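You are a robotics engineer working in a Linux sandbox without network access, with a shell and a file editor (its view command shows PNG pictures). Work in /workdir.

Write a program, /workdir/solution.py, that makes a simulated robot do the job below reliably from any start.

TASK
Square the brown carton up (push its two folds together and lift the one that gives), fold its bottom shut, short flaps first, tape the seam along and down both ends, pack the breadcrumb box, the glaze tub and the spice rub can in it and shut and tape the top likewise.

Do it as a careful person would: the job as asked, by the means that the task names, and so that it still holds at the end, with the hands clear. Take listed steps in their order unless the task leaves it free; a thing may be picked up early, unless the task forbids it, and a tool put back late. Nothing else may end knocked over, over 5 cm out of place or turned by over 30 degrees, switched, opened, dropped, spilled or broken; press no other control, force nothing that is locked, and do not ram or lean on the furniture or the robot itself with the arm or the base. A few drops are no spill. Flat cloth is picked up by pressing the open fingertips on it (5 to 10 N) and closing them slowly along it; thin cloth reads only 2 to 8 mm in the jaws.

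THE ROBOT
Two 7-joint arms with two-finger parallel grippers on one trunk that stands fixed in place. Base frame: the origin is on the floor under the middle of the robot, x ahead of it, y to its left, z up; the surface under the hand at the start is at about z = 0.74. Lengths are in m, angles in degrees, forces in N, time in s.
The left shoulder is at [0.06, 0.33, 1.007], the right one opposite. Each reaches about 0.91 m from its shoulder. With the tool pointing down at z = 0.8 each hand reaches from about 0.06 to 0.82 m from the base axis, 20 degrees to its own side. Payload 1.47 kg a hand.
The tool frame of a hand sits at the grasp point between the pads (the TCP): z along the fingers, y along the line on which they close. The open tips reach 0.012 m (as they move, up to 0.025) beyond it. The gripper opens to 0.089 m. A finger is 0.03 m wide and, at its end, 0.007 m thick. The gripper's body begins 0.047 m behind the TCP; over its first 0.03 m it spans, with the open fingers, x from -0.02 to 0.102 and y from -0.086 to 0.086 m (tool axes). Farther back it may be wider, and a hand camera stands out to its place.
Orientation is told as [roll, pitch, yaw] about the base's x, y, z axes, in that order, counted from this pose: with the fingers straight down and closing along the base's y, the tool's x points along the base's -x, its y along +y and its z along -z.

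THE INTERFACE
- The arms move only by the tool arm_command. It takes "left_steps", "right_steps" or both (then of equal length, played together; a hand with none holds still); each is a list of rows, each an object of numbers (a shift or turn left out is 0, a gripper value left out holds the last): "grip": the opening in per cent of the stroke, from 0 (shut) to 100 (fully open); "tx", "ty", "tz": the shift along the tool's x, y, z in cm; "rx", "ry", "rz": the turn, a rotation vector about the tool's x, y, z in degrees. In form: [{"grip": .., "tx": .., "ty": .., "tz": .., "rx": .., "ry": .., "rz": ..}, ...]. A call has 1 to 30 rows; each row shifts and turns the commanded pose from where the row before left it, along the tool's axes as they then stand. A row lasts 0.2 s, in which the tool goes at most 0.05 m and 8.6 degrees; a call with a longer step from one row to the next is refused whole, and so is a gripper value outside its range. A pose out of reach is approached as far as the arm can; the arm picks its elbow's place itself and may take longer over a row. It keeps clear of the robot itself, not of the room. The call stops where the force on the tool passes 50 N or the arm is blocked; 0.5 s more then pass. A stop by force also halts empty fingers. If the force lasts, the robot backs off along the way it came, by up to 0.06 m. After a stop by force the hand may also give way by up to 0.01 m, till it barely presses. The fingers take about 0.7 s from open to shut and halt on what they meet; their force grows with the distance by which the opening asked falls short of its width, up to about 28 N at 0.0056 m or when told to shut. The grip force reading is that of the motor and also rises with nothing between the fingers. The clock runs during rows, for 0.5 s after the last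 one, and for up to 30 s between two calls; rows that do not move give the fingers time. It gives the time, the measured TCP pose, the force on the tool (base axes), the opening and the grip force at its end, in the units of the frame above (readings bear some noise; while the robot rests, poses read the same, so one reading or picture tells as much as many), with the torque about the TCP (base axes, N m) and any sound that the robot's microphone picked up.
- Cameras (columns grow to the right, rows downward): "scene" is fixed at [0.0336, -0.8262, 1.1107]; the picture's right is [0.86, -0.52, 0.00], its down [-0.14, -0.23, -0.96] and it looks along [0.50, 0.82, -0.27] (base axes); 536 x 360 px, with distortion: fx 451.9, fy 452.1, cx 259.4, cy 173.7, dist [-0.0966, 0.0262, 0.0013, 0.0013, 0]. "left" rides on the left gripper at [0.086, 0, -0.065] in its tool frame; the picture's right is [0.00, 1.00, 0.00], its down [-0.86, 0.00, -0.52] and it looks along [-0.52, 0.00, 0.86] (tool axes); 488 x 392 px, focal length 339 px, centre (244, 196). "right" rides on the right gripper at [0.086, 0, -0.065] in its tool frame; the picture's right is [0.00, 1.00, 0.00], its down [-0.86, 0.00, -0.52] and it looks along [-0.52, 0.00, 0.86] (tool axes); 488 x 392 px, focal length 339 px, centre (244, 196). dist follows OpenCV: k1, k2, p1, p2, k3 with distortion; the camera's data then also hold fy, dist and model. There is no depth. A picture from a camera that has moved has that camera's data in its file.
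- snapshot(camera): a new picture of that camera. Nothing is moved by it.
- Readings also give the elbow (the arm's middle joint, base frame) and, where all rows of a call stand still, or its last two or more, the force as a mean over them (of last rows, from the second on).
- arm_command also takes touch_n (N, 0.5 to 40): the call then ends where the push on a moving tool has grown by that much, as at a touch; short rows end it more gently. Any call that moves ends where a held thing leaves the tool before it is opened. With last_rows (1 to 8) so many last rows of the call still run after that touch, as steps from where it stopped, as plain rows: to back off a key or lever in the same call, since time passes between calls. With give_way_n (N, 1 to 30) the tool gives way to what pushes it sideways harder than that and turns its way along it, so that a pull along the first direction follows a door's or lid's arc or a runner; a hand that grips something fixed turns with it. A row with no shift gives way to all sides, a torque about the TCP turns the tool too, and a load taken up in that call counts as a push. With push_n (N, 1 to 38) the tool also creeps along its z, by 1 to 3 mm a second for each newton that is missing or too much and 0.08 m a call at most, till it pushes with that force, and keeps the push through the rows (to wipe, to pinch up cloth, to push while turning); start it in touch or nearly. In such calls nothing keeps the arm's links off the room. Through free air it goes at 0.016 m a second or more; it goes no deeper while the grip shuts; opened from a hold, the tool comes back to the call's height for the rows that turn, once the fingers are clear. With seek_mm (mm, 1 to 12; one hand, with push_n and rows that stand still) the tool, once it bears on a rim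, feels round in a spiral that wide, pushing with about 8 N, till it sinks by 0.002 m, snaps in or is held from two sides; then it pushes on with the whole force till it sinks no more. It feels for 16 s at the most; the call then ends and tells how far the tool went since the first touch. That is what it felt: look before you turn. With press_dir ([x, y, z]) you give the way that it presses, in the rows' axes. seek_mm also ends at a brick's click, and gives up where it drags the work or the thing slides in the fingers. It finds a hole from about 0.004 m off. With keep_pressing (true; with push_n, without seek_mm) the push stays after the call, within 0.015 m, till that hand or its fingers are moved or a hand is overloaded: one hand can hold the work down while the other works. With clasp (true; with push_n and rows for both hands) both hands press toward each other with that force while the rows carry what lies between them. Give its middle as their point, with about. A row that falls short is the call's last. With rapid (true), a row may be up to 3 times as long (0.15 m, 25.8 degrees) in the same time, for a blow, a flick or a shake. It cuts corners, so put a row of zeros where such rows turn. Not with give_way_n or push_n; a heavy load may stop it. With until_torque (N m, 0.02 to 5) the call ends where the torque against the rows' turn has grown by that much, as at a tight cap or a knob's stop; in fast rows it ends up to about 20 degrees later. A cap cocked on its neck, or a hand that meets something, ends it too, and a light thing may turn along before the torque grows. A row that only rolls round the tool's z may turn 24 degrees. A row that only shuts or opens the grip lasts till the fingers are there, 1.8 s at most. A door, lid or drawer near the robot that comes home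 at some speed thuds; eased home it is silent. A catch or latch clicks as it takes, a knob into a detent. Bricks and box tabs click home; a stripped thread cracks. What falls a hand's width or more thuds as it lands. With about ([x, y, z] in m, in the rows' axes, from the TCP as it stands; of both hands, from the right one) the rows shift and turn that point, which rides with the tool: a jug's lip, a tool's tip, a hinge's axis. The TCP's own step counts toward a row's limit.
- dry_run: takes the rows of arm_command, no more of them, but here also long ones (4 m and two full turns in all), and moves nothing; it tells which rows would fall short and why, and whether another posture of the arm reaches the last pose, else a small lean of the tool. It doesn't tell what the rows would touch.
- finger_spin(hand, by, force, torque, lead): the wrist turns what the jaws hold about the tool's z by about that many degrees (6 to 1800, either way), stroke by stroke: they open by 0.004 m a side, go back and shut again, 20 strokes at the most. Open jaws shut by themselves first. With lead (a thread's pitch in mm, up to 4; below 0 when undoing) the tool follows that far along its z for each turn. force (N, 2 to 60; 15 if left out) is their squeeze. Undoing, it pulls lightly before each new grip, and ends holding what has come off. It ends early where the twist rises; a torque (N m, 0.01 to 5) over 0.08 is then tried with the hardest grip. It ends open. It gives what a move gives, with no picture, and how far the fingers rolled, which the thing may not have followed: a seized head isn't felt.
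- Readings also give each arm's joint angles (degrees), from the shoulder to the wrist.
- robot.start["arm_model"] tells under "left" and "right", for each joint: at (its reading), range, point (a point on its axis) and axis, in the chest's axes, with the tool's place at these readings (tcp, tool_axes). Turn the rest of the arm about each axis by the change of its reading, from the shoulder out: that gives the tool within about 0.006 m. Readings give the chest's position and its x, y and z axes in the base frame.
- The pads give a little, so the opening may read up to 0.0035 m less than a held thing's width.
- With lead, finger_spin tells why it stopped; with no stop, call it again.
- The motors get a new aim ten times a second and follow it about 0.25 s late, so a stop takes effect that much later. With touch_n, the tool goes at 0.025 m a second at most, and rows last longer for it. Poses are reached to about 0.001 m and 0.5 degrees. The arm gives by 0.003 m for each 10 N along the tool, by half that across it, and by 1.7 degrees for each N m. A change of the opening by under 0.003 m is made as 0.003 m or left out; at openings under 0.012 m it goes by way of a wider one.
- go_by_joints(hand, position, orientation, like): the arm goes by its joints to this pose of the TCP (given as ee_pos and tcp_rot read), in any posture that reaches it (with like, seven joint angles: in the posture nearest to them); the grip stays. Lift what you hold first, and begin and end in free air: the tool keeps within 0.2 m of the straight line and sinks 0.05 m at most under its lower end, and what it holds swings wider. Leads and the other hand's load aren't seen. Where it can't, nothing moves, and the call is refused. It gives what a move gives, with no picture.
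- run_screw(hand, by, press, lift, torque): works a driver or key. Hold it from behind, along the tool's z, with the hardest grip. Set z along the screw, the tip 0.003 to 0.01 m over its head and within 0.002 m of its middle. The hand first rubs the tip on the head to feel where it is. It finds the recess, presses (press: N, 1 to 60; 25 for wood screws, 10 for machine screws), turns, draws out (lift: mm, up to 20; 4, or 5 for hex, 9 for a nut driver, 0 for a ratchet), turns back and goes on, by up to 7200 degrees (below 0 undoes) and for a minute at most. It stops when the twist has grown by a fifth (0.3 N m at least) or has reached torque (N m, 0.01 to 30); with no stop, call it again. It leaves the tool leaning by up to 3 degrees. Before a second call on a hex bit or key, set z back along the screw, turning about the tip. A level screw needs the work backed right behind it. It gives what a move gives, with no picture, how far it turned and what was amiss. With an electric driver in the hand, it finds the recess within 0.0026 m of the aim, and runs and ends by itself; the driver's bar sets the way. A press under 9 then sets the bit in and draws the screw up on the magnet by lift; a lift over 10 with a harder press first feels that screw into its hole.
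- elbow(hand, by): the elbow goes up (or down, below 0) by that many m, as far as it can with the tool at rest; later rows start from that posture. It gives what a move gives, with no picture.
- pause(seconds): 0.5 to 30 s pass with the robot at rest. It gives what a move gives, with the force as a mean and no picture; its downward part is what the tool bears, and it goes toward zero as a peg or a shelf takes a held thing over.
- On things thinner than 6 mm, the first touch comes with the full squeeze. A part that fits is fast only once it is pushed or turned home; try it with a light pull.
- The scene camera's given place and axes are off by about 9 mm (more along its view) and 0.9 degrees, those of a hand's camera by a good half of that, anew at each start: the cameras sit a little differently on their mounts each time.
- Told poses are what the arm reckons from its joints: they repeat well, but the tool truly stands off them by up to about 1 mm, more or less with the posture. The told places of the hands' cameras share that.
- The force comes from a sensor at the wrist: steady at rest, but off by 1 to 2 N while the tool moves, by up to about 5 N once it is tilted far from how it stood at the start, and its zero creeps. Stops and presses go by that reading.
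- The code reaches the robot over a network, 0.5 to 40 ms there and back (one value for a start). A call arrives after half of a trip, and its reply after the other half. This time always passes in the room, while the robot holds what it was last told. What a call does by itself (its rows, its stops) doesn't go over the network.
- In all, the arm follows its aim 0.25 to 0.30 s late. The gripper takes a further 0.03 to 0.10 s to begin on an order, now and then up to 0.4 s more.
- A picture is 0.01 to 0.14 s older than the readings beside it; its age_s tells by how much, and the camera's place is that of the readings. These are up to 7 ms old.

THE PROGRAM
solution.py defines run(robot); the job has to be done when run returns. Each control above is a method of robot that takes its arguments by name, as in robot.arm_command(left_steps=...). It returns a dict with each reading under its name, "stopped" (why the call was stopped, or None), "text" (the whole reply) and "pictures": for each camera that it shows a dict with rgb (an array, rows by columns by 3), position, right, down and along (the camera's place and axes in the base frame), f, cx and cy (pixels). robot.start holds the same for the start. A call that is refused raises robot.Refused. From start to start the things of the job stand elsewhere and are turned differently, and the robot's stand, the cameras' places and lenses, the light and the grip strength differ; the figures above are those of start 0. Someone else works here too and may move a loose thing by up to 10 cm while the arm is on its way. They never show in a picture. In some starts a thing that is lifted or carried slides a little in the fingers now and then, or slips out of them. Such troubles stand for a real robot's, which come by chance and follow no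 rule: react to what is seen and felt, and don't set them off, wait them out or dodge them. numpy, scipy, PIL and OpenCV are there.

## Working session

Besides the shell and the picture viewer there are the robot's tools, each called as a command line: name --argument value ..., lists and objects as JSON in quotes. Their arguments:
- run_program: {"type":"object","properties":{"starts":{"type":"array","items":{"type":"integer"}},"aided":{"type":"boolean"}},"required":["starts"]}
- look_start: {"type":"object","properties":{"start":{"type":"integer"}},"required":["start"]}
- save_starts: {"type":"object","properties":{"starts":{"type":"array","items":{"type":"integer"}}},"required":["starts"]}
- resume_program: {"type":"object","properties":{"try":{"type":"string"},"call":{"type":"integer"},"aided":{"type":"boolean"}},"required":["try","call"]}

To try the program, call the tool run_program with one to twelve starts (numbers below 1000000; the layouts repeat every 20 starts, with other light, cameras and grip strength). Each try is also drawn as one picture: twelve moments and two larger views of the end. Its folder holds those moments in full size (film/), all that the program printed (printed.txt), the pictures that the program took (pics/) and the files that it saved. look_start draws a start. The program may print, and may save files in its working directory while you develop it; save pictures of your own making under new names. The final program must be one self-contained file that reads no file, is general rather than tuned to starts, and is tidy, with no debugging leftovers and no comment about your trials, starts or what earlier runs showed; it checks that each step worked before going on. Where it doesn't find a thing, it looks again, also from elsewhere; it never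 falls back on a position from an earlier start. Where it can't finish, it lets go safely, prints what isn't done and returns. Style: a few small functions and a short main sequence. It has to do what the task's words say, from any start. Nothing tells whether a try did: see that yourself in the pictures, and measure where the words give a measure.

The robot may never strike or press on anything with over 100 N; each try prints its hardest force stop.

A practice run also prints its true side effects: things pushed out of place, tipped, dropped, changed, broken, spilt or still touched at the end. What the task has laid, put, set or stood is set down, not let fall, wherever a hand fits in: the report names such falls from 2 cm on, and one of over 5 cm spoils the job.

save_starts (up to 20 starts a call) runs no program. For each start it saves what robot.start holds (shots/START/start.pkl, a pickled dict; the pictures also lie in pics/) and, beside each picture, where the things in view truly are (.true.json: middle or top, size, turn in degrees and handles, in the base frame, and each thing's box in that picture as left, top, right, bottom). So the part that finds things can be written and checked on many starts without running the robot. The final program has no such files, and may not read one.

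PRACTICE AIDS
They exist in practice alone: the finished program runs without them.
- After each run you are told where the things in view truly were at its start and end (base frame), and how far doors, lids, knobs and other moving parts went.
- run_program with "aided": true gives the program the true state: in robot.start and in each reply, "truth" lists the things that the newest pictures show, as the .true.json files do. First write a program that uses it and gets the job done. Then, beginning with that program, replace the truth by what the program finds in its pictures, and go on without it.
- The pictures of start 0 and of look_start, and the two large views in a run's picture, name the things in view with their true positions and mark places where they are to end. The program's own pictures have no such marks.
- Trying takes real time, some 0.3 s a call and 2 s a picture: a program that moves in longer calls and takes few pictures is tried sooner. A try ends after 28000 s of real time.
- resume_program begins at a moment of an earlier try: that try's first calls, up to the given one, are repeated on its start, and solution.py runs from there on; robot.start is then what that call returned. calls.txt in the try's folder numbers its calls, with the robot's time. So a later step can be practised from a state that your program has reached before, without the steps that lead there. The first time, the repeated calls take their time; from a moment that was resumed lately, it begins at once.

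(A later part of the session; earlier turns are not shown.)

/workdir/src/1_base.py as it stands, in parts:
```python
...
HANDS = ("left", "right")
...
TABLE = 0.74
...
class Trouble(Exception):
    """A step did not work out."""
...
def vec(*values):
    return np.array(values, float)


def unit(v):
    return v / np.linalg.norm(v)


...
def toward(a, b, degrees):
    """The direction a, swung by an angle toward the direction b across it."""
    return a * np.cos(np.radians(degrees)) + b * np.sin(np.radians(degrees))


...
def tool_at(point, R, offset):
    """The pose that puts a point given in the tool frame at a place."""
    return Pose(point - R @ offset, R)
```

run_program --starts '[5,1,0,15,11,12]' --aided true

```text
start 5: the program ran to its end; ended at 29 s after 24 calls; force stops 0; side effects: none; picture: runs/028_start5/film.png
truly, at the start (base frame, m): brown carton middle [0.43, -0.073, 0.742], turned -90.0 degrees; breadcrumb box middle [0.388, 0.125, 0.76], turned -124.0 degrees; brown carton inside top [0.385, -0.073, 0.818], turned -90.0 degrees; glaze tub middle [0.491, 0.086, 0.761], turned 125.0 degrees; spice rub can middle [0.599, 0.223, 0.758], turned -80.0 degrees; carton leaflet middle [0.734, -0.148, 0.873], turned -90.0 degrees; brown carton back top flap middle [0.519, -0.223, 0.751], turned to 0.0 degrees (shut 90.0, open 0.0); brown carton back wall middle [0.43, -0.223, 0.751], turned to 178.0 degrees (shut 90.0, open 0.0); brown carton front top flap middle [0.519, -0.073, 0.742], turned to 0.0 degrees (shut 90.0, open 0.0); brown carton left top flap middle [0.515, -0.043, 0.748], turned to 0.0 degrees (shut 90.0, open 0.0); red tape gun middle [0.459, -0.484, 0.769], turned 10.0 degrees; brown carton back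 bottom flap middle [0.341, -0.223, 0.751], turned to 0.0 degrees (shut 90.0, open 0.0); brown carton left wall middle [0.43, -0.043, 0.748], turned to 2.0 degrees (shut 90.0, open 0.0); brown carton front bottom flap middle [0.341, -0.073, 0.742], turned to 0.0 degrees (shut 90.0, open 0.0); brown carton left bottom flap middle [0.345, -0.043, 0.748], turned to 0.0 degrees (shut 90.0, open 0.0)
truly, at the end (base frame, m): breadcrumb box middle [0.388, 0.125, 0.76], turned -124.0 degrees; brown carton inside top [0.385, -0.073, 0.818], turned -90.0 degrees; glaze tub middle [0.491, 0.086, 0.761], turned 125.0 degrees; brown carton back wall middle [0.43, -0.223, 0.751], turned to 178.0 degrees (shut 90.0, open 0.0); brown carton back top flap middle [0.519, -0.223, 0.751], turned to 0.0 degrees (shut 90.0, open 0.0); brown carton back bottom flap middle [0.341, -0.223, 0.751], turned to 0.0 degrees (shut 90.0, open 0.0); red tape gun middle [0.459, -0.484, 0.769], turned 10.0 degrees; carton leaflet middle [0.734, -0.148, 0.873], turned -90.0 degrees; brown carton front top flap middle [0.519, -0.073, 0.742], turned to 0.0 degrees (shut 90.0, open 0.0); brown carton left wall middle [0.43, -0.043, 0.748], turned to 2.0 degrees (shut 90.0, open 0.0); brown carton left top flap middle [0.515, -0.043, 0.748], turned to 0.0 degrees (shut 90.0, open 0.0); brown carton front bottom flap middle [0.341, -0.073, 0.742], turned to 0.0 degrees (shut 90.0, open 0.0); brown carton left bottom flap middle [0.345, -0.043, 0.748], turned to 0.0 degrees (shut 90.0, open 0.0)
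truly, parts that move: brown carton back top flap turns from 90 (shut) to 0 (open) degrees: 0 at the start, 0 to 0 on the way, 0 at the end; brown carton back wall turns from 90 (shut) to 0 (open) degrees: 178 at the start, 178 to 178 on the way, 178 at the end; brown carton front top flap turns from 90 (shut) to 0 (open) degrees: 0 at the start, 0 to 0 on the way, 0 at the end; brown carton left top flap turns from 90 (shut) to 0 (open) degrees: 0 at the start, 0 to 0 on the way, 0 at the end; brown carton back bottom flap turns from 90 (shut) to 0 (open) degrees: 0 at the start, 0 to 0 on the way, 0 at the end; brown carton left wall turns from 90 (shut) to 0 (open) degrees: 2 at the start, 2 to 2 on the way, 2 at the end; brown carton front bottom flap turns from 90 (shut) to 0 (open) degrees: 0 at the start, 0 to 0 on the way, 0 at the end; brown carton left bottom flap turns from 90 (shut) to 0 (open) degrees: 0 at the start, 0 to 0 on the way, 0 at the end
left [0.477 0.127 1.146] [ -15.2  -26.3   18.1  127.8   62.9   65.8 -106.6] 3.3
left [0.388 0.156 1.147] [-22.9 -61.2  35.3 136.   32.1  63.    1.7] 6.2
left [0.448 0.138 1.13 ] [-23.2 -43.2  38.9 129.4  27.4  55.5  68.1] 8.3
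right [ 0.477 -0.279  1.147] [  -5.9  -23.9   -8.1  123.7   45.5   73.9 -111.2] 11.8
right [ 0.388 -0.296  1.147] [-18.  -59.1  14.2 143.6  20.8  59.8 -10.7] 14.6
right [ 0.45  -0.282  1.126] [-31.9 -46.9  27.6 135.8  28.7  57.9  47.8] 16.5
0.0
0.0553
0.0889

start 1: the program ran to its end; ended at 15 s after 13 calls; force stops 0; side effects: none; picture: runs/028_start1/film.png
truly, at the start (base frame, m): brown carton middle [0.456, -0.073, 0.742], turned -72.0 degrees; breadcrumb box middle [0.473, 0.094, 0.76], turned 10.0 degrees; brown carton inside top [0.413, -0.087, 0.818], turned -72.0 degrees; glaze tub middle [0.627, 0.359, 0.761], turned 16.0 degrees; spice rub can middle [0.363, 0.246, 0.758], turned 9.0 degrees; brown carton left wall middle [0.446, -0.045, 0.748], turned to 2.0 degrees (shut 90.0, open 0.0); brown carton left bottom flap middle [0.366, -0.071, 0.748], turned to 0.0 degrees (shut 90.0, open 0.0); brown carton front bottom flap middle [0.371, -0.101, 0.742], turned to 0.0 degrees (shut 90.0, open 0.0); brown carton back wall middle [0.502, -0.216, 0.751], turned to 178.0 degrees (shut 90.0, open 0.0); brown carton back bottom flap middle [0.418, -0.244, 0.751], turned to 0.0 degrees (shut 90.0, open 0.0); brown carton left top flap middle [0.527, -0.018, 0.748], turned to 0.0 degrees (shut 90.0, open 0.0); brown carton front top flap middle [0.54, -0.046, 0.742], turned to 0.0 degrees (shut 90.0, open 0.0); brown carton back top flap middle [0.587, -0.188, 0.751], turned to 0.0 degrees (shut 90.0, open 0.0); brown carton right bottom flap middle [0.431, -0.271, 0.744], turned to -0.0 degrees (shut 90.0, open 0.0); carton leaflet middle [0.724, -0.025, 0.873], turned -75.0 degrees; red tape gun middle [0.506, -0.402, 0.769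], turned 22.0 degrees
truly, at the end (base frame, m): brown carton middle [0.456, -0.073, 0.742], turned -72.0 degrees; breadcrumb box middle [0.473, 0.094, 0.76], turned 10.0 degrees; brown carton inside top [0.413, -0.087, 0.818], turned -72.0 degrees; glaze tub middle [0.627, 0.359, 0.761], turned 16.0 degrees; spice rub can middle [0.363, 0.246, 0.758], turned 9.0 degrees; brown carton back bottom flap middle [0.418, -0.244, 0.751], turned to 0.0 degrees (shut 90.0, open 0.0); red tape gun middle [0.506, -0.402, 0.769], turned 22.0 degrees; brown carton right bottom flap middle [0.431, -0.271, 0.744], turned to -0.0 degrees (shut 90.0, open 0.0); brown carton back wall middle [0.502, -0.216, 0.751], turned to 178.0 degrees (shut 90.0, open 0.0); brown carton back top flap middle [0.587, -0.188, 0.751], turned to 0.0 degrees (shut 90.0, open 0.0); brown carton left top flap middle [0.527, -0.018, 0.748], turned to 0.0 degrees (shut 90.0, open 0.0); brown carton left wall middle [0.446, -0.045, 0.748], turned to 2.0 degrees (shut 90.0, open 0.0); brown carton front bottom flap middle [0.371, -0.101, 0.742], turned to 0.0 degrees (shut 90.0, open 0.0); brown carton front top flap middle [0.54, -0.046, 0.742], turned to 0.0 degrees (shut 90.0, open 0.0); carton leaflet middle [0.724, -0.025, 0.873], turned -75.0 degrees; brown carton left bottom flap middle [0.366, -0.071, 0.748], turned to 0.0 degrees (shut 90.0, open 0.0)
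truly, parts that move: brown carton left wall turns from 90 (shut) to 0 (open) degrees: 2 at the start, 2 to 2 on the way, 2 at the end; brown carton left bottom flap turns from 90 (shut) to 0 (open) degrees: 0 at the start, 0 to 0 on the way, 0 at the end; brown carton front bottom flap turns from 90 (shut) to 0 (open) degrees: 0 at the start, 0 to 0 on the way, 0 at the end; brown carton back wall turns from 90 (shut) to 0 (open) degrees: 178 at the start, 178 to 178 on the way, 178 at the end; brown carton back bottom flap turns from 90 (shut) to 0 (open) degrees: 0 at the start, 0 to 0 on the way, 0 at the end; brown carton left top flap turns from 90 (shut) to 0 (open) degrees: 0 at the start, 0 to 0 on the way, 0 at the end; brown carton front top flap turns from 90 (shut) to 0 (open) degrees: 0 at the start, 0 to 0 on the way, 0 at the end; brown carton back top flap turns from 90 (shut) to 0 (open) degrees: 0 at the start, 0 to 0 on the way, 0 at the end
left [0.477 0.127 1.146] [ -15.1  -26.2   18.   127.8   62.8   65.8 -106.5] 3.6
left [0.388 0.156 1.147] [-22.8 -60.8  35.2 135.8  32.1  63.2   1.4] 6.5
left [0.448 0.138 1.13 ] [-23.3 -43.1  39.1 129.2  27.5  55.7  68.5] 8.6
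right [ 0.477 -0.279  1.147] [  -5.7  -23.8   -8.4  123.6   45.3   74.  -111.3] 10.4
right [ 0.388 -0.296  1.147] [-17.8 -58.9  13.9 143.5  20.8  59.9 -11. ] 13.2
right [ 0.45  -0.282  1.126] [-31.8 -46.6  27.5 135.6  28.7  58.2  47.8] 15.1

start 0: the program ran to its end; ended at 15 s after 13 calls; force stops 0; side effects: none; picture: runs/028_start0/film.png
truly, at the start (base frame, m): brown carton middle [0.364, -0.026, 0.742], turned -80.0 degrees; breadcrumb box middle [0.248, 0.148, 0.76], turned 167.0 degrees; brown carton inside top [0.32, -0.034, 0.818], turned -80.0 degrees; glaze tub middle [0.482, 0.167, 0.761], turned 135.0 degrees; spice rub can middle [0.387, 0.211, 0.758], turned 71.0 degrees; brown carton back top flap middle [0.477, -0.159, 0.751], turned to 0.0 degrees (shut 90.0, open 0.0); brown carton back wall middle [0.389, -0.174, 0.751], turned to 178.0 degrees (shut 90.0, open 0.0); brown carton right top flap middle [0.478, -0.189, 0.744], turned to -0.0 degrees (shut 90.0, open 0.0); brown carton right wall middle [0.395, -0.204, 0.744], turned to 2.0 degrees (shut 90.0, open 0.0); brown carton left top flap middle [0.443, 0.018, 0.748], turned to 0.0 degrees (shut 90.0, open 0.0); brown carton front top flap middle [0.452, -0.011, 0.742], turned to 0.0 degrees (shut 90.0, open 0.0); brown carton back bottom flap middle [0.302, -0.189, 0.751], turned to 0.0 degrees (shut 90.0, open 0.0); brown carton left wall middle [0.359, 0.004, 0.748], turned to 2.0 degrees (shut 90.0, open 0.0); brown carton right bottom flap middle [0.311, -0.218, 0.744], turned to -0.0 degrees (shut 90.0, open 0.0); carton leaflet middle [0.703, -0.194, 0.873], turned -90.0 degrees; brown carton front bottom flap middle [0.277, -0.041, 0.742], turned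 to 0.0 degrees (shut 90.0, open 0.0)
truly, at the end (base frame, m): brown carton middle [0.364, -0.026, 0.742], turned -80.0 degrees; breadcrumb box middle [0.248, 0.148, 0.76], turned 167.0 degrees; brown carton inside top [0.32, -0.034, 0.818], turned -80.0 degrees; glaze tub middle [0.482, 0.167, 0.761], turned 135.0 degrees; spice rub can middle [0.387, 0.211, 0.758], turned 71.0 degrees; red tape gun middle [0.405, -0.457, 0.769], turned 36.0 degrees; brown carton right wall middle [0.395, -0.204, 0.744], turned to 2.0 degrees (shut 90.0, open 0.0); brown carton right top flap middle [0.478, -0.189, 0.744], turned to -0.0 degrees (shut 90.0, open 0.0); brown carton back wall middle [0.389, -0.174, 0.751], turned to 178.0 degrees (shut 90.0, open 0.0); brown carton back top flap middle [0.477, -0.159, 0.751], turned to 0.0 degrees (shut 90.0, open 0.0); carton leaflet middle [0.703, -0.194, 0.873], turned -90.0 degrees; brown carton left top flap middle [0.443, 0.018, 0.748], turned to 0.0 degrees (shut 90.0, open 0.0); brown carton right bottom flap middle [0.311, -0.218, 0.744], turned to -0.0 degrees (shut 90.0, open 0.0); brown carton back bottom flap middle [0.302, -0.189, 0.751], turned to 0.0 degrees (shut 90.0, open 0.0); brown carton left wall middle [0.359, 0.004, 0.748], turned to 2.0 degrees (shut 90.0, open 0.0); brown carton front top flap middle [0.452, -0.011, 0.742], turned to 0.0 degrees (shut 90.0, open 0.0)
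truly, parts that move: brown carton back top flap turns from 90 (shut) to 0 (open) degrees: 0 at the start, 0 to 0 on the way, 0 at the end; brown carton back wall turns from 90 (shut) to 0 (open) degrees: 178 at the start, 178 to 178 on the way, 178 at the end; brown carton right top flap turns from 90 (shut) to 0 (open) degrees: -0 at the start, -0 to -0 on the way, -0 at the end; brown carton right wall turns from 90 (shut) to 0 (open) degrees: 2 at the start, 2 to 2 on the way, 2 at the end; brown carton left top flap turns from 90 (shut) to 0 (open) degrees: 0 at the start, 0 to 0 on the way, 0 at the end; brown carton front top flap turns from 90 (shut) to 0 (open) degrees: 0 at the start, 0 to 0 on the way, 0 at the end; brown carton back bottom flap turns from 90 (shut) to 0 (open) degrees: 0 at the start, 0 to 0 on the way, 0 at the end; brown carton left wall turns from 90 (shut) to 0 (open) degrees: 2 at the start, 2 to 2 on the way, 2 at the end
left [0.477 0.127 1.146] [ -15.2  -26.2   18.2  127.8   63.    65.8 -106.9] 3.6
left [0.388 0.156 1.147] [-22.8 -61.   35.3 135.9  31.8  63.    1.7] 6.6
left [0.448 0.138 1.13 ] [-23.5 -43.   39.2 128.9  27.4  56.1  68.4] 8.7
right [ 0.477 -0.279  1.147] [  16.2  -26.9  -24.8  124.7   37.1   67.8 -105. ] 10.5
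right [ 0.388 -0.296  1.147] [-22.9 -60.   16.6 143.1  24.8  61.5 -14.3] 13.1
right [ 0.45  -0.282  1.126] [-31.6 -46.9  27.5 136.1  28.7  57.6  48. ] 15.1

start 15: the program ran to its end; ended at 16 s after 13 calls; force stops 0; side effects: none; picture: runs/028_start15/film.png
truly, at the start (base frame, m): brown carton middle [0.536, -0.008, 0.742], turned -89.0 degrees; breadcrumb box middle [0.343, 0.095, 0.76], turned 179.0 degrees; brown carton inside top [0.491, -0.008, 0.818], turned -89.0 degrees; glaze tub middle [0.385, 0.2, 0.761], turned 85.0 degrees; spice rub can middle [0.562, 0.229, 0.758], turned 91.0 degrees; brown carton back bottom flap middle [0.448, -0.158, 0.751], turned to 0.0 degrees (shut 90.0, open 0.0); brown carton back wall middle [0.537, -0.157, 0.751], turned to 178.0 degrees (shut 90.0, open 0.0); brown carton front bottom flap middle [0.447, -0.008, 0.742], turned to 0.0 degrees (shut 90.0, open 0.0); brown carton right bottom flap middle [0.453, -0.188, 0.744], turned to -0.0 degrees (shut 90.0, open 0.0); brown carton left bottom flap middle [0.451, 0.022, 0.748], turned to 0.0 degrees (shut 90.0, open 0.0); brown carton left wall middle [0.535, 0.023, 0.748], turned to 2.0 degrees (shut 90.0, open 0.0); brown carton back top flap middle [0.626, -0.157, 0.751], turned to 0.0 degrees (shut 90.0, open 0.0); brown carton right top flap middle [0.622, -0.187, 0.744], turned to -0.0 degrees (shut 90.0, open 0.0); brown carton front top flap middle [0.625, -0.007, 0.742], turned to 0.0 degrees (shut 90.0, open 0.0); brown carton left top flap middle [0.62, 0.023, 0.748], turned to 0.0 degrees (shut 90.0, open 0.0); red tape gun middle [0.449, -0.361, 0.769], turned 8.0 degrees
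truly, at the end (base frame, m): brown carton middle [0.536, -0.008, 0.742], turned -89.0 degrees; breadcrumb box middle [0.343, 0.095, 0.76], turned 179.0 degrees; brown carton inside top [0.491, -0.008, 0.818], turned -89.0 degrees; glaze tub middle [0.385, 0.2, 0.761], turned 85.0 degrees; spice rub can middle [0.562, 0.229, 0.758], turned 91.0 degrees; red tape gun middle [0.449, -0.361, 0.769], turned 8.0 degrees; brown carton right bottom flap middle [0.453, -0.188, 0.744], turned to -0.0 degrees (shut 90.0, open 0.0); brown carton back bottom flap middle [0.448, -0.158, 0.751], turned to 0.0 degrees (shut 90.0, open 0.0); brown carton left bottom flap middle [0.451, 0.022, 0.748], turned to 0.0 degrees (shut 90.0, open 0.0); brown carton right wall middle [0.537, -0.188, 0.744], turned to 2.0 degrees (shut 90.0, open 0.0); brown carton back wall middle [0.537, -0.157, 0.751], turned to 178.0 degrees (shut 90.0, open 0.0); brown carton left wall middle [0.535, 0.023, 0.748], turned to 2.0 degrees (shut 90.0, open 0.0); brown carton front bottom flap middle [0.447, -0.008, 0.742], turned to 0.0 degrees (shut 90.0, open 0.0); brown carton right top flap middle [0.622, -0.187, 0.744], turned to -0.0 degrees (shut 90.0, open 0.0); brown carton back top flap middle [0.626, -0.157, 0.751], turned to 0.0 degrees (shut 90.0, open 0.0); brown carton left top flap middle [0.62, 0.023, 0.748], turned to 0.0 degrees (shut 90.0, open 0.0)
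truly, parts that move: brown carton back bottom flap turns from 90 (shut) to 0 (open) degrees: 0 at the start, 0 to 0 on the way, 0 at the end; brown carton back wall turns from 90 (shut) to 0 (open) degrees: 178 at the start, 178 to 178 on the way, 178 at the end; brown carton front bottom flap turns from 90 (shut) to 0 (open) degrees: 0 at the start, 0 to 0 on the way, 0 at the end; brown carton right bottom flap turns from 90 (shut) to 0 (open) degrees: -0 at the start, -0 to -0 on the way, -0 at the end; brown carton left bottom flap turns from 90 (shut) to 0 (open) degrees: 0 at the start, 0 to 0 on the way, 0 at the end; brown carton left wall turns from 90 (shut) to 0 (open) degrees: 2 at the start, 2 to 2 on the way, 2 at the end; brown carton back top flap turns from 90 (shut) to 0 (open) degrees: 0 at the start, 0 to 0 on the way, 0 at the end; brown carton right top flap turns from 90 (shut) to 0 (open) degrees: -0 at the start, -0 to -0 on the way, -0 at the end
left [0.477 0.127 1.146] [ -15.   -26.2   18.   127.8   63.    65.7 -106.8] 4.0
left [0.388 0.156 1.147] [-22.9 -61.2  35.4 136.1  32.1  62.8   1.7] 6.9
left [0.448 0.138 1.13 ] [-23.4 -43.3  39.2 129.2  27.4  55.8  68.3] 9.1
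right [ 0.477 -0.279  1.147] [ -35.7  -24.2   14.5  122.6   54.4   82.6 -117.6] 11.0
right [ 0.388 -0.296  1.147] [-17.9 -58.8  14.  143.3  20.6  60.1 -11. ] 13.9
right [ 0.45  -0.282  1.126] [-32.4 -47.   28.  135.8  29.3  58.2  47.5] 15.8

start 11: the program ran to its end; ended at 17 s after 14 calls; force stops 0; side effects: none; picture: runs/028_start11/film.png
truly, at the start (base frame, m): brown carton middle [0.467, -0.042, 0.742], turned -124.0 degrees; breadcrumb box middle [0.315, 0.184, 0.76], turned 2.0 degrees; brown carton inside top [0.43, -0.017, 0.818], turned -124.0 degrees; glaze tub middle [0.529, 0.207, 0.761], turned 138.0 degrees; spice rub can middle [0.636, 0.268, 0.758], turned 76.0 degrees; brown carton back wall middle [0.383, -0.166, 0.751], turned to 178.0 degrees (shut 90.0, open 0.0); brown carton back top flap middle [0.456, -0.216, 0.751], turned to 0.0 degrees (shut 90.0, open 0.0); brown carton right wall middle [0.365, -0.191, 0.744], turned to 2.0 degrees (shut 90.0, open 0.0); brown carton right top flap middle [0.436, -0.239, 0.744], turned to -0.0 degrees (shut 90.0, open 0.0); brown carton front top flap middle [0.54, -0.092, 0.742], turned to 0.0 degrees (shut 90.0, open 0.0); brown carton left wall middle [0.484, -0.017, 0.748], turned to 2.0 degrees (shut 90.0, open 0.0); brown carton back bottom flap middle [0.309, -0.116, 0.751], turned to 0.0 degrees (shut 90.0, open 0.0); brown carton left top flap middle [0.554, -0.065, 0.748], turned to 0.0 degrees (shut 90.0, open 0.0); brown carton right bottom flap middle [0.295, -0.143, 0.744], turned to -0.0 degrees (shut 90.0, open 0.0); brown carton front bottom flap middle [0.394, 0.008, 0.742], turned to 0.0 degrees (shut 90.0, open 0.0); brown carton left bottom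 flap middle [0.414, 0.031, 0.748], turned to 0.0 degrees (shut 90.0, open 0.0)
truly, at the end (base frame, m): brown carton middle [0.467, -0.042, 0.742], turned -124.0 degrees; breadcrumb box middle [0.315, 0.184, 0.76], turned 2.0 degrees; brown carton inside top [0.43, -0.017, 0.818], turned -124.0 degrees; glaze tub middle [0.529, 0.207, 0.761], turned 138.0 degrees; spice rub can middle [0.636, 0.268, 0.758], turned 76.0 degrees; brown carton back top flap middle [0.456, -0.216, 0.751], turned to 0.0 degrees (shut 90.0, open 0.0); red tape gun middle [0.518, -0.391, 0.769], turned 7.0 degrees; brown carton right top flap middle [0.436, -0.239, 0.744], turned to -0.0 degrees (shut 90.0, open 0.0); brown carton back wall middle [0.383, -0.166, 0.751], turned to 178.0 degrees (shut 90.0, open 0.0); brown carton left bottom flap middle [0.414, 0.031, 0.748], turned to 0.0 degrees (shut 90.0, open 0.0); brown carton right wall middle [0.365, -0.191, 0.744], turned to 2.0 degrees (shut 90.0, open 0.0); brown carton front bottom flap middle [0.394, 0.008, 0.742], turned to 0.0 degrees (shut 90.0, open 0.0); brown carton left wall middle [0.484, -0.017, 0.748], turned to 2.0 degrees (shut 90.0, open 0.0); brown carton back bottom flap middle [0.309, -0.116, 0.751], turned to 0.0 degrees (shut 90.0, open 0.0); brown carton right bottom flap middle [0.295, -0.143, 0.744], turned to -0.0 degrees (shut 90.0, open 0.0); brown carton front top flap middle [0.54, -0.092, 0.742], turned to 0.0 degrees (shut 90.0, open 0.0)
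truly, parts that move: brown carton back wall turns from 90 (shut) to 0 (open) degrees: 178 at the start, 178 to 178 on the way, 178 at the end; brown carton back top flap turns from 90 (shut) to 0 (open) degrees: 0 at the start, 0 to 0 on the way, 0 at the end; brown carton right wall turns from 90 (shut) to 0 (open) degrees: 2 at the start, 2 to 2 on the way, 2 at the end; brown carton right top flap turns from 90 (shut) to 0 (open) degrees: -0 at the start, -0 to -0 on the way, -0 at the end; brown carton front top flap turns from 90 (shut) to 0 (open) degrees: 0 at the start, 0 to 0 on the way, 0 at the end; brown carton left wall turns from 90 (shut) to 0 (open) degrees: 2 at the start, 2 to 2 on the way, 2 at the end; brown carton back bottom flap turns from 90 (shut) to 0 (open) degrees: 0 at the start, 0 to 0 on the way, 0 at the end; brown carton left top flap turns from 90 (shut) to 0 (open) degrees: 0 at the start, 0 to 0 on the way, 0 at the end
left [0.477 0.127 1.146] [ -15.3  -26.5   18.3  128.    63.    65.7 -106.5] 4.9
left [0.388 0.156 1.147] [-22.8 -61.1  35.2 136.   32.   62.9   1.8] 7.8
left [0.448 0.138 1.13 ] [-23.4 -43.2  39.2 129.2  27.5  55.7  68.1] 10.0
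right [ 0.477 -0.279  1.147] [  15.9  -26.7  -24.6  124.6   37.3   68.1 -105.4] 11.9
right [ 0.388 -0.296  1.147] [-22.9 -60.   16.5 143.1  25.1  61.7 -14.6] 14.5
right [ 0.45  -0.282  1.126] [-32.1 -46.7  27.8 135.6  28.7  58.2  47.9] 16.6

start 12: the program ran to its end; ended at 16 s after 13 calls; force stops 0; side effects: none; picture: runs/028_start12/film.png
truly, at the start (base frame, m): brown carton middle [0.565, -0.075, 0.742], turned -109.0 degrees; breadcrumb box middle [0.474, 0.108, 0.76], turned -171.0 degrees; brown carton inside top [0.523, -0.06, 0.818], turned -109.0 degrees; glaze tub middle [0.446, 0.2, 0.761], turned 49.0 degrees; spice rub can middle [0.668, 0.189, 0.758], turned 104.0 degrees; brown carton back bottom flap middle [0.432, -0.187, 0.751], turned to 0.0 degrees (shut 90.0, open 0.0); brown carton back wall middle [0.516, -0.216, 0.751], turned to 178.0 degrees (shut 90.0, open 0.0); brown carton front bottom flap middle [0.481, -0.046, 0.742], turned to 0.0 degrees (shut 90.0, open 0.0); brown carton left bottom flap middle [0.495, -0.018, 0.748], turned to 0.0 degrees (shut 90.0, open 0.0); brown carton left wall middle [0.575, -0.046, 0.748], turned to 2.0 degrees (shut 90.0, open 0.0); brown carton back top flap middle [0.6, -0.245, 0.751], turned to 0.0 degrees (shut 90.0, open 0.0); brown carton front top flap middle [0.649, -0.104, 0.742], turned to 0.0 degrees (shut 90.0, open 0.0); brown carton left top flap middle [0.655, -0.074, 0.748], turned to 0.0 degrees (shut 90.0, open 0.0); carton leaflet middle [0.834, -0.148, 0.873], turned -90.0 degrees; red tape gun middle [0.559, -0.484, 0.769], turned 10.0 degrees
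truly, at the end (base frame, m): brown carton middle [0.565, -0.075, 0.742], turned -109.0 degrees; breadcrumb box middle [0.474, 0.108, 0.76], turned -171.0 degrees; brown carton inside top [0.523, -0.06, 0.818], turned -109.0 degrees; glaze tub middle [0.446, 0.2, 0.761], turned 49.0 degrees; spice rub can middle [0.668, 0.189, 0.758], turned 104.0 degrees; brown carton back wall middle [0.516, -0.216, 0.751], turned to 178.0 degrees (shut 90.0, open 0.0); brown carton back bottom flap middle [0.432, -0.187, 0.751], turned to 0.0 degrees (shut 90.0, open 0.0); brown carton right wall middle [0.506, -0.245, 0.744], turned to 2.0 degrees (shut 90.0, open 0.0); brown carton right bottom flap middle [0.426, -0.217, 0.744], turned to -0.0 degrees (shut 90.0, open 0.0); brown carton right top flap middle [0.587, -0.273, 0.744], turned to -0.0 degrees (shut 90.0, open 0.0); brown carton back top flap middle [0.6, -0.245, 0.751], turned to 0.0 degrees (shut 90.0, open 0.0); brown carton left bottom flap middle [0.495, -0.018, 0.748], turned to 0.0 degrees (shut 90.0, open 0.0); red tape gun middle [0.559, -0.484, 0.769], turned 10.0 degrees; brown carton front bottom flap middle [0.481, -0.046, 0.742], turned to 0.0 degrees (shut 90.0, open 0.0); brown carton left wall middle [0.575, -0.046, 0.748], turned to 2.0 degrees (shut 90.0, open 0.0)
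truly, parts that move: brown carton back bottom flap turns from 90 (shut) to 0 (open) degrees: 0 at the start, 0 to 0 on the way, 0 at the end; brown carton back wall turns from 90 (shut) to 0 (open) degrees: 178 at the start, 178 to 178 on the way, 178 at the end; brown carton front bottom flap turns from 90 (shut) to 0 (open) degrees: 0 at the start, 0 to 0 on the way, 0 at the end; brown carton left bottom flap turns from 90 (shut) to 0 (open) degrees: 0 at the start, 0 to 0 on the way, 0 at the end; brown carton left wall turns from 90 (shut) to 0 (open) degrees: 2 at the start, 2 to 2 on the way, 2 at the end; brown carton back top flap turns from 90 (shut) to 0 (open) degrees: 0 at the start, 0 to 0 on the way, 0 at the end; brown carton front top flap turns from 90 (shut) to 0 (open) degrees: 0 at the start, 0 to 0 on the way, 0 at the end; brown carton left top flap turns from 90 (shut) to 0 (open) degrees: 0 at the start, 0 to 0 on the way, 0 at the end
left [0.477 0.127 1.146] [ -15.2  -26.4   18.1  127.9   63.    65.8 -106.6] 3.7
left [0.388 0.156 1.147] [-22.7 -61.1  35.2 136.1  32.2  62.7   1.6] 6.7
left [0.448 0.138 1.13 ] [-23.3 -43.3  39.  129.2  27.6  55.7  68.1] 8.9
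right [ 0.477 -0.279  1.147] [  23.   -28.6  -29.7  125.1   33.8   65.9 -102.7] 10.9
right [ 0.388 -0.296  1.147] [-19.9 -59.4  15.3 143.3  22.1  60.4 -11.9] 13.5
right [ 0.45  -0.282  1.126] [-31.6 -46.7  27.4 135.8  28.7  58.   47.8] 15.5
```

```bash
cd /workdir; stat -c '%y %n' runs/0[23]*/survey.pkl; cat runs/028*/printed.txt
```

```text
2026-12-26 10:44:39.441752592 +0000 runs/028_start0/survey.pkl
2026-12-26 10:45:01.715384145 +0000 runs/028_start1/survey.pkl
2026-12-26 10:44:42.142896603 +0000 runs/028_start11/survey.pkl
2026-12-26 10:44:59.778817960 +0000 runs/028_start12/survey.pkl
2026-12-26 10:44:38.894896484 +0000 runs/028_start15/survey.pkl
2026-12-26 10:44:38.058896453 +0000 runs/028_start5/survey.pkl
left [0.477 0.127 1.146] [ -15.2  -26.2   18.2  127.8   63.    65.8 -106.9] 3.6
left [0.388 0.156 1.147] [-22.8 -61.   35.3 135.9  31.8  63.    1.7] 6.6
left [0.448 0.138 1.13 ] [-23.5 -43.   39.2 128.9  27.4  56.1  68.4] 8.7
right [ 0.477 -0.279  1.147] [  16.2  -26.9  -24.8  124.7   37.1   67.8 -105. ] 10.5
right [ 0.388 -0.296  1.147] [-22.9 -60.   16.6 143.1  24.8  61.5 -14.3] 13.1
right [ 0.45  -0.282  1.126] [-31.6 -46.9  27.5 136.1  28.7  57.6  48. ] 15.1
left [0.477 0.127 1.146] [ -15.1  -26.2   18.   127.8   62.8   65.8 -106.5] 3.6
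left [0.388 0.156 1.147] [-22.8 -60.8  35.2 135.8  32.1  63.2   1.4] 6.5
left [0.448 0.138 1.13 ] [-23.3 -43.1  39.1 129.2  27.5  55.7  68.5] 8.6
right [ 0.477 -0.279  1.147] [  -5.7  -23.8   -8.4  123.6   45.3   74.  -111.3] 10.4
right [ 0.388 -0.296  1.147] [-17.8 -58.9  13.9 143.5  20.8  59.9 -11. ] 13.2
right [ 0.45  -0.282  1.126] [-31.8 -46.6  27.5 135.6  28.7  58.2  47.8] 15.1
left [0.477 0.127 1.146] [ -15.3  -26.5   18.3  128.    63.    65.7 -106.5] 4.9
left [0.388 0.156 1.147] [-22.8 -61.1  35.2 136.   32.   62.9   1.8] 7.8
left [0.448 0.138 1.13 ] [-23.4 -43.2  39.2 129.2  27.5  55.7  68.1] 10.0
right [ 0.477 -0.279  1.147] [  15.9  -26.7  -24.6  124.6   37.3   68.1 -105.4] 11.9
right [ 0.388 -0.296  1.147] [-22.9 -60.   16.5 143.1  25.1  61.7 -14.6] 14.5
right [ 0.45  -0.282  1.126] [-32.1 -46.7  27.8 135.6  28.7  58.2  47.9] 16.6
left [0.477 0.127 1.146] [ -15.2  -26.4   18.1  127.9   63.    65.8 -106.6] 3.7
left [0.388 0.156 1.147] [-22.7 -61.1  35.2 136.1  32.2  62.7   1.6] 6.7
left [0.448 0.138 1.13 ] [-23.3 -43.3  39.  129.2  27.6  55.7  68.1] 8.9
right [ 0.477 -0.279  1.147] [  23.   -28.6  -29.7  125.1   33.8   65.9 -102.7] 10.9
right [ 0.388 -0.296  1.147] [-19.9 -59.4  15.3 143.3  22.1  60.4 -11.9] 13.5
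right [ 0.45  -0.282  1.126] [-31.6 -46.7  27.4 135.8  28.7  58.   47.8] 15.5
left [0.477 0.127 1.146] [ -15.   -26.2   18.   127.8   63.    65.7 -106.8] 4.0
left [0.388 0.156 1.147] [-22.9 -61.2  35.4 136.1  32.1  62.8   1.7] 6.9
left [0.448 0.138 1.13 ] [-23.4 -43.3  39.2 129.2  27.4  55.8  68.3] 9.1
right [ 0.477 -0.279  1.147] [ -35.7  -24.2   14.5  122.6   54.4   82.6 -117.6] 11.0
right [ 0.388 -0.296  1.147] [-17.9 -58.8  14.  143.3  20.6  60.1 -11. ] 13.9
right [ 0.45  -0.282  1.126] [-32.4 -47.   28.  135.8  29.3  58.2  47.5] 15.8
left [0.477 0.127 1.146] [ -15.2  -26.3   18.1  127.8   62.9   65.8 -106.6] 3.3
left [0.388 0.156 1.147] [-22.9 -61.2  35.3 136.   32.1  63.    1.7] 6.2
left [0.448 0.138 1.13 ] [-23.2 -43.2  38.9 129.4  27.4  55.5  68.1] 8.3
right [ 0.477 -0.279  1.147] [  -5.9  -23.9   -8.1  123.7   45.5   73.9 -111.2] 11.8
right [ 0.388 -0.296  1.147] [-18.  -59.1  14.2 143.6  20.8  59.8 -10.7] 14.6
right [ 0.45  -0.282  1.126] [-31.9 -46.9  27.6 135.8  28.7  57.9  47.8] 16.5
0.0
0.0553
0.0889
```

```bash
cd /workdir
python3 - <<'E'
import pickle,numpy as np
from PIL import Image
rows=[]
for s in (1,15):
    out,poses,T=pickle.load(open(f'runs/028_start{s}/survey.pkl','rb'))
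    rows.append(np.hstack([o[1]['rgb'] for o in out[2:]]))
im=Image.fromarray(np.vstack(rows)); im=im.resize((im.width*2//3,im.height*2//3)); 
out,poses=pickle.load(open('runs/028_start5/profile.pkl','rb'))
p=Image.fromarray(np.hstack([o[1]['rgb'] for o in out])); p=p.resize((im.width,p.height*im.width//p.width))
Image.fromarray(np.vstack([np.array(im),np.array(p)])).save('/tmp/s.png')
E
```

```text
(no output)
```

View /tmp/s.png

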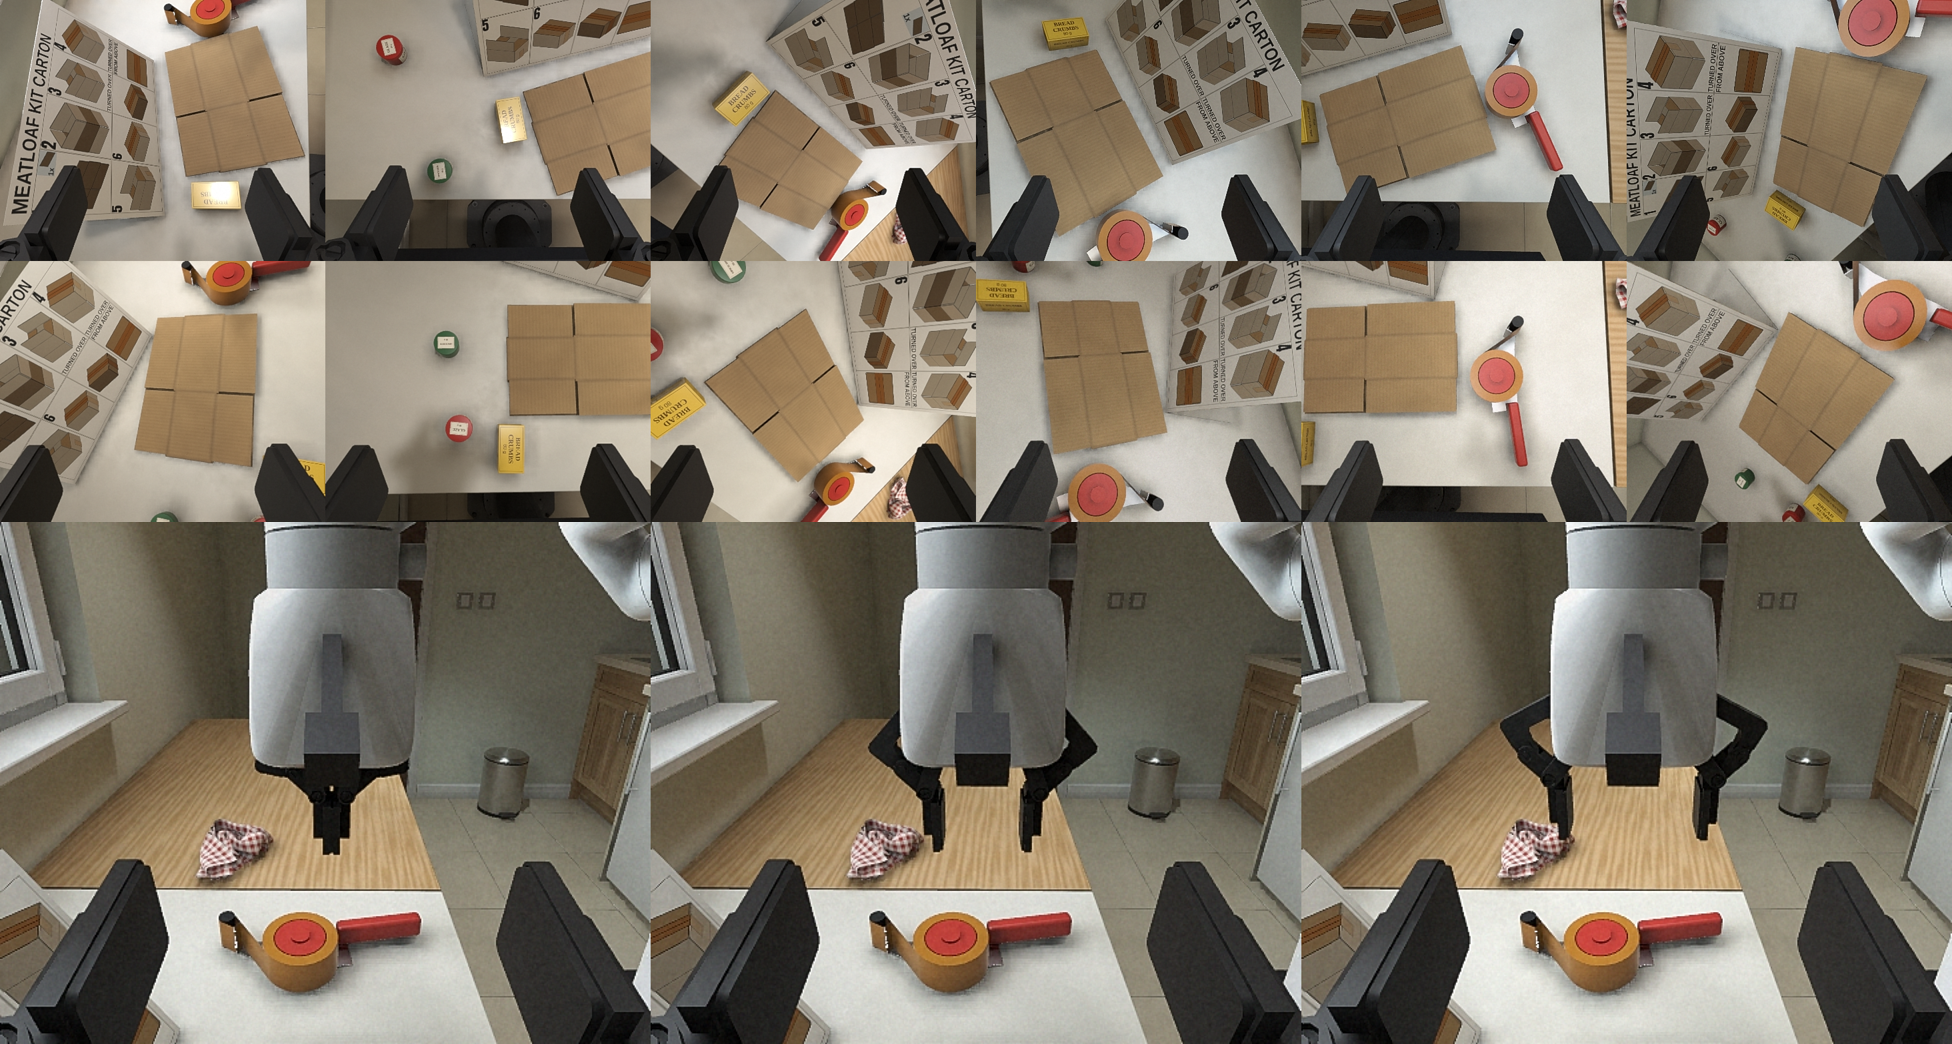

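```bash
cd /workdir; cat > src/3_camera.py <<'E'

# ---------------------------------------------------------------- cameras

CAMERA_PLACE = vec(0.086, 0, -0.065)
CAMERA_AXES = np.column_stack([Y, unit(vec(-0.8566, 0, -0.516)), unit(vec(-0.516, 0, 0.8566))])


def eye_pose(eye, target, heading):
    """The tool pose whose camera looks from eye at target, the picture's top toward a heading."""
    along, up = unit(target - eye), toward(X, Y, heading)
    down = -unit(up - along * (up @ along))
    return tool_at(eye, np.column_stack([np.cross(down, along), down, along]) @ CAMERA_AXES.T, CAMERA_PLACE)


class View:
    """A hand camera's picture, with the camera's place corrected for its mount."""

    def __init__(self, hand, picture, mount):
        self.hand, self.picture = hand, picture
        self.rgb = np.asarray(picture["rgb"])
        self.f, self.centre = picture["f"], vec(picture["cx"], picture["cy"])
        self.masks = {}
        self.remount(mount)

    def remount(self, mount):
        told = np.array([self.picture[key] for key in ("right", "down", "along")])
        self.position = self.picture["position"] + mount[:3] @ told
        self.axes = Rotation.from_rotvec(mount[3:]).as_matrix().T @ told

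    def project(self, points):
        local = (points - self.position) @ self.axes.T
        return self.f * local[..., :2] / np.maximum(local[..., 2:], 0.02) + self.centre - 0.5

    def rays(self, pixels):
        flat = (np.asarray(pixels) + 0.5 - self.centre) / self.f
        return np.column_stack([flat, np.ones(len(flat))]) @ self.axes

    def on_level(self, pixels, z):
        rays = self.rays(pixels)
        return self.position + rays * ((z - self.position[2]) / np.minimum(rays[:, 2], -0.05))[:, None]


def match_features(views):
    """Pixels that show the same spot, for every pair of views."""
    sift, matcher = cv2.SIFT_create(contrastThreshold=0.02), cv2.BFMatcher()
    found = []
    for view in views:
        grey = cv2.cvtColor(view.rgb, cv2.COLOR_RGB2GRAY)
        points, marks = sift.detectAndCompute(cv2.normalize(grey, None, 0, 255, cv2.NORM_MINMAX), None)
        if len(points) > 10:
            found.append((view, np.array([point.pt for point in points]) - 0.25, marks))
    pairs = []
    for (a, spots_a, marks_a), (b, spots_b, marks_b) in itertools.combinations(found, 2):
        good = [m for m, n in matcher.knnMatch(marks_a, marks_b, k=2) if m.distance < 0.75 * n.distance]
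        if len(good) > 8 and np.linalg.norm(a.position - b.position) > 0.04:
            pairs.append((a, b, spots_a[[m.queryIdx for m in good]], spots_b[[m.trainIdx for m in good]]))
    return pairs


def triangulate(a, b, pixels_a, pixels_b):
    """Where the rays of two views meet, and by how many pixels they miss each other."""
    u, v, base = a.rays(pixels_a), b.rays(pixels_b), b.position - a.position
    normal = np.cross(u, v)
    size = np.maximum(np.linalg.norm(normal, axis=1), 1e-6)
    s = np.sum(np.cross(base, v) * normal, axis=1) / size ** 2
    t = np.sum(np.cross(base, u) * normal, axis=1) / size ** 2
    miss = a.f * (normal @ base) / size / np.hypot(s, t)
    return (a.position + u * s[:, None] + b.position + v * t[:, None]) / 2, miss


def calibrate(views):
    """Finds how each camera sits on its mount; also gives the spots that the views agree on."""
    spread = np.tile([0.005, 0.005, 0.012, 0.01, 0.01, 0.01], 2)

    def misses(values, pairs):
        for view in views:
            view.remount((values * spread).reshape(2, 6)[HANDS.index(view.hand)])
        return np.concatenate([triangulate(*pair)[1] / 0.3 for pair in pairs] + [values])

    def sound(pair, limit):
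        points, miss = triangulate(*pair)
        keep = (np.abs(miss) < limit) & (points[:, 2] > TABLE - 0.06) & (points[:, 2] < TABLE + 0.3)
        return (*pair[:2], pair[2][keep], pair[3][keep])

    values, pairs = np.zeros(12), match_features(views)
    for limit in (25, 4, 1.2):
        kept = [sound(pair, limit) for pair in pairs]
        values = least_squares(misses, values, args=(kept,), loss="soft_l1").x
        misses(values, kept)
    for hand in HANDS:
        if sum(len(pair[2]) for pair in kept if hand in (pair[0].hand, pair[1].hand)) < 40:
            raise Trouble(f"the {hand} camera saw too little to be calibrated")
    return dict(zip(HANDS, (values * spread).reshape(2, 6))), np.vstack([triangulate(*pair)[0] for pair in kept])

E
cat > dev/cal_test.py <<'E'
import pickle,time,sys
for f in ('1_base','2_arms','3_camera'): exec(open(f'/workdir/src/{f}.py').read())
np.set_printoptions(precision=4,suppress=True,linewidth=200)
for s in (0,1,5,11,12,15):
    out,poses,T=pickle.load(open(f'/workdir/runs/028_start{s}/survey.pkl','rb'))
    V=[View(h,p,np.zeros(6)) for h,p in out]; t=time.time()
    M,P=calibrate(V)
    low=P[np.abs(P[:,2]-.751)<.008]
    print(s,round(time.time()-t,1),len(P),'L',M['left'],'R',M['right'],'z carton',np.median(low[:,2]).round(4),len(low))
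    M2,_=calibrate(V[2:]); print('    no start views',M2['left']-M['left'],M2['right']-M['right'])
    L=T['carton leaflet'] if 'carton leaflet' in T else None
    hi=P[P[:,2]>.81]; A=np.column_stack([hi[:,1],hi[:,2]-.74,np.ones(len(hi))]); r=least_squares(lambda c:A@c-hi[:,0],[0,.7,.6],loss='cauchy',f_scale=.003)
    if L: y=np.radians(L['yaw']); n=np.array([-np.sin(y),np.cos(y)]); ft=np.array(L['centre'][:2])-n*.0965; print('    leaflet',r.x,np.median(np.abs(r.fun)).round(4),'true foot',round(ft@n/n[0],4),round(-n[1]/n[0],3))
E
python3 dev/cal_test.py
```

```text
0 1.0 1019 L [-0.0047 -0.0048  0.0098 -0.0063 -0.0053  0.0006] R [ 0.0037 -0.0016  0.009  -0.004  -0.0024 -0.0089] z carton 0.7544 70
    no start views [ 0.0006  0.0008  0.0004  0.0016 -0.0011 -0.0004] [-0.     -0.0002  0.0004 -0.0002  0.0001 -0.0003]
    leaflet [-0.0079  0.5773  0.5995] 0.001 true foot 0.6065 -0.0
1 0.9 588 L [-0.002   0.004  -0.0134 -0.0005 -0.0054 -0.0107] R [-0.0012  0.0012 -0.0093 -0.004  -0.0001  0.0058] z carton 0.7539 51
    no start views [-0.0004  0.0003  0.001   0.0006  0.0008 -0.0011] [ 0.0035 -0.0021  0.0015 -0.0013 -0.0057 -0.0039]
    leaflet [-0.2655  0.5915  0.612 ] 0.0012 true foot 0.6174 -0.268
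5 0.8 786 L [-0.0006  0.0035 -0.0091  0.0018 -0.0112 -0.0045] R [-0.0019 -0.0025 -0.0135  0.0005 -0.0006  0.0023] z carton 0.7526 55
    no start views [ 0.0014 -0.0006 -0.0004 -0.0017 -0.0024 -0.0008] [-0.0003  0.0002 -0.0002  0.0001  0.0005  0.0005]
    leaflet [-0.0046  0.5698  0.6365] 0.001 true foot 0.6375 -0.0
11 0.7 359 L [-0.0051  0.0008  0.0038 -0.0088 -0.0054  0.0079] R [-0.0006  0.0009  0.002   0.0008  0.0063  0.0133] z carton 0.7538 39
    no start views [ 0.0012  0.0013  0.0027  0.0009 -0.0012 -0.0071] [ 0.0044 -0.001   0.0038  0.0011 -0.0075 -0.008 ]
    leaflet [-0.056   0.5835  0.6403] 0.0026 true foot 0.6405 -0.07
12 0.8 752 L [ 0.002  -0.0012 -0.0026 -0.0015  0.0034 -0.0041] R [-0.0012  0.0021 -0.0035  0.0077 -0.0048  0.0043] z carton 0.7537 140
    no start views [ 0.0001 -0.      0.0001 -0.0004 -0.0001 -0.0015] [ 0.0006 -0.0007 -0.0001 -0.0015 -0.001  -0.0005]
    leaflet [0.0098 0.5874 0.7335] 0.0017 true foot 0.7375 -0.0
15 0.8 447 L [ 0.0028  0.0002  0.0101  0.0027 -0.0041  0.0039] R [-0.0026  0.0001 -0.0036 -0.0005  0.0001  0.0083] z carton 0.7533 88
    no start views [-0.0014 -0.0006  0.0014  0.0002  0.002   0.0028] [ 0.0029  0.0006  0.0017  0.0018 -0.0045 -0.0014]
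```

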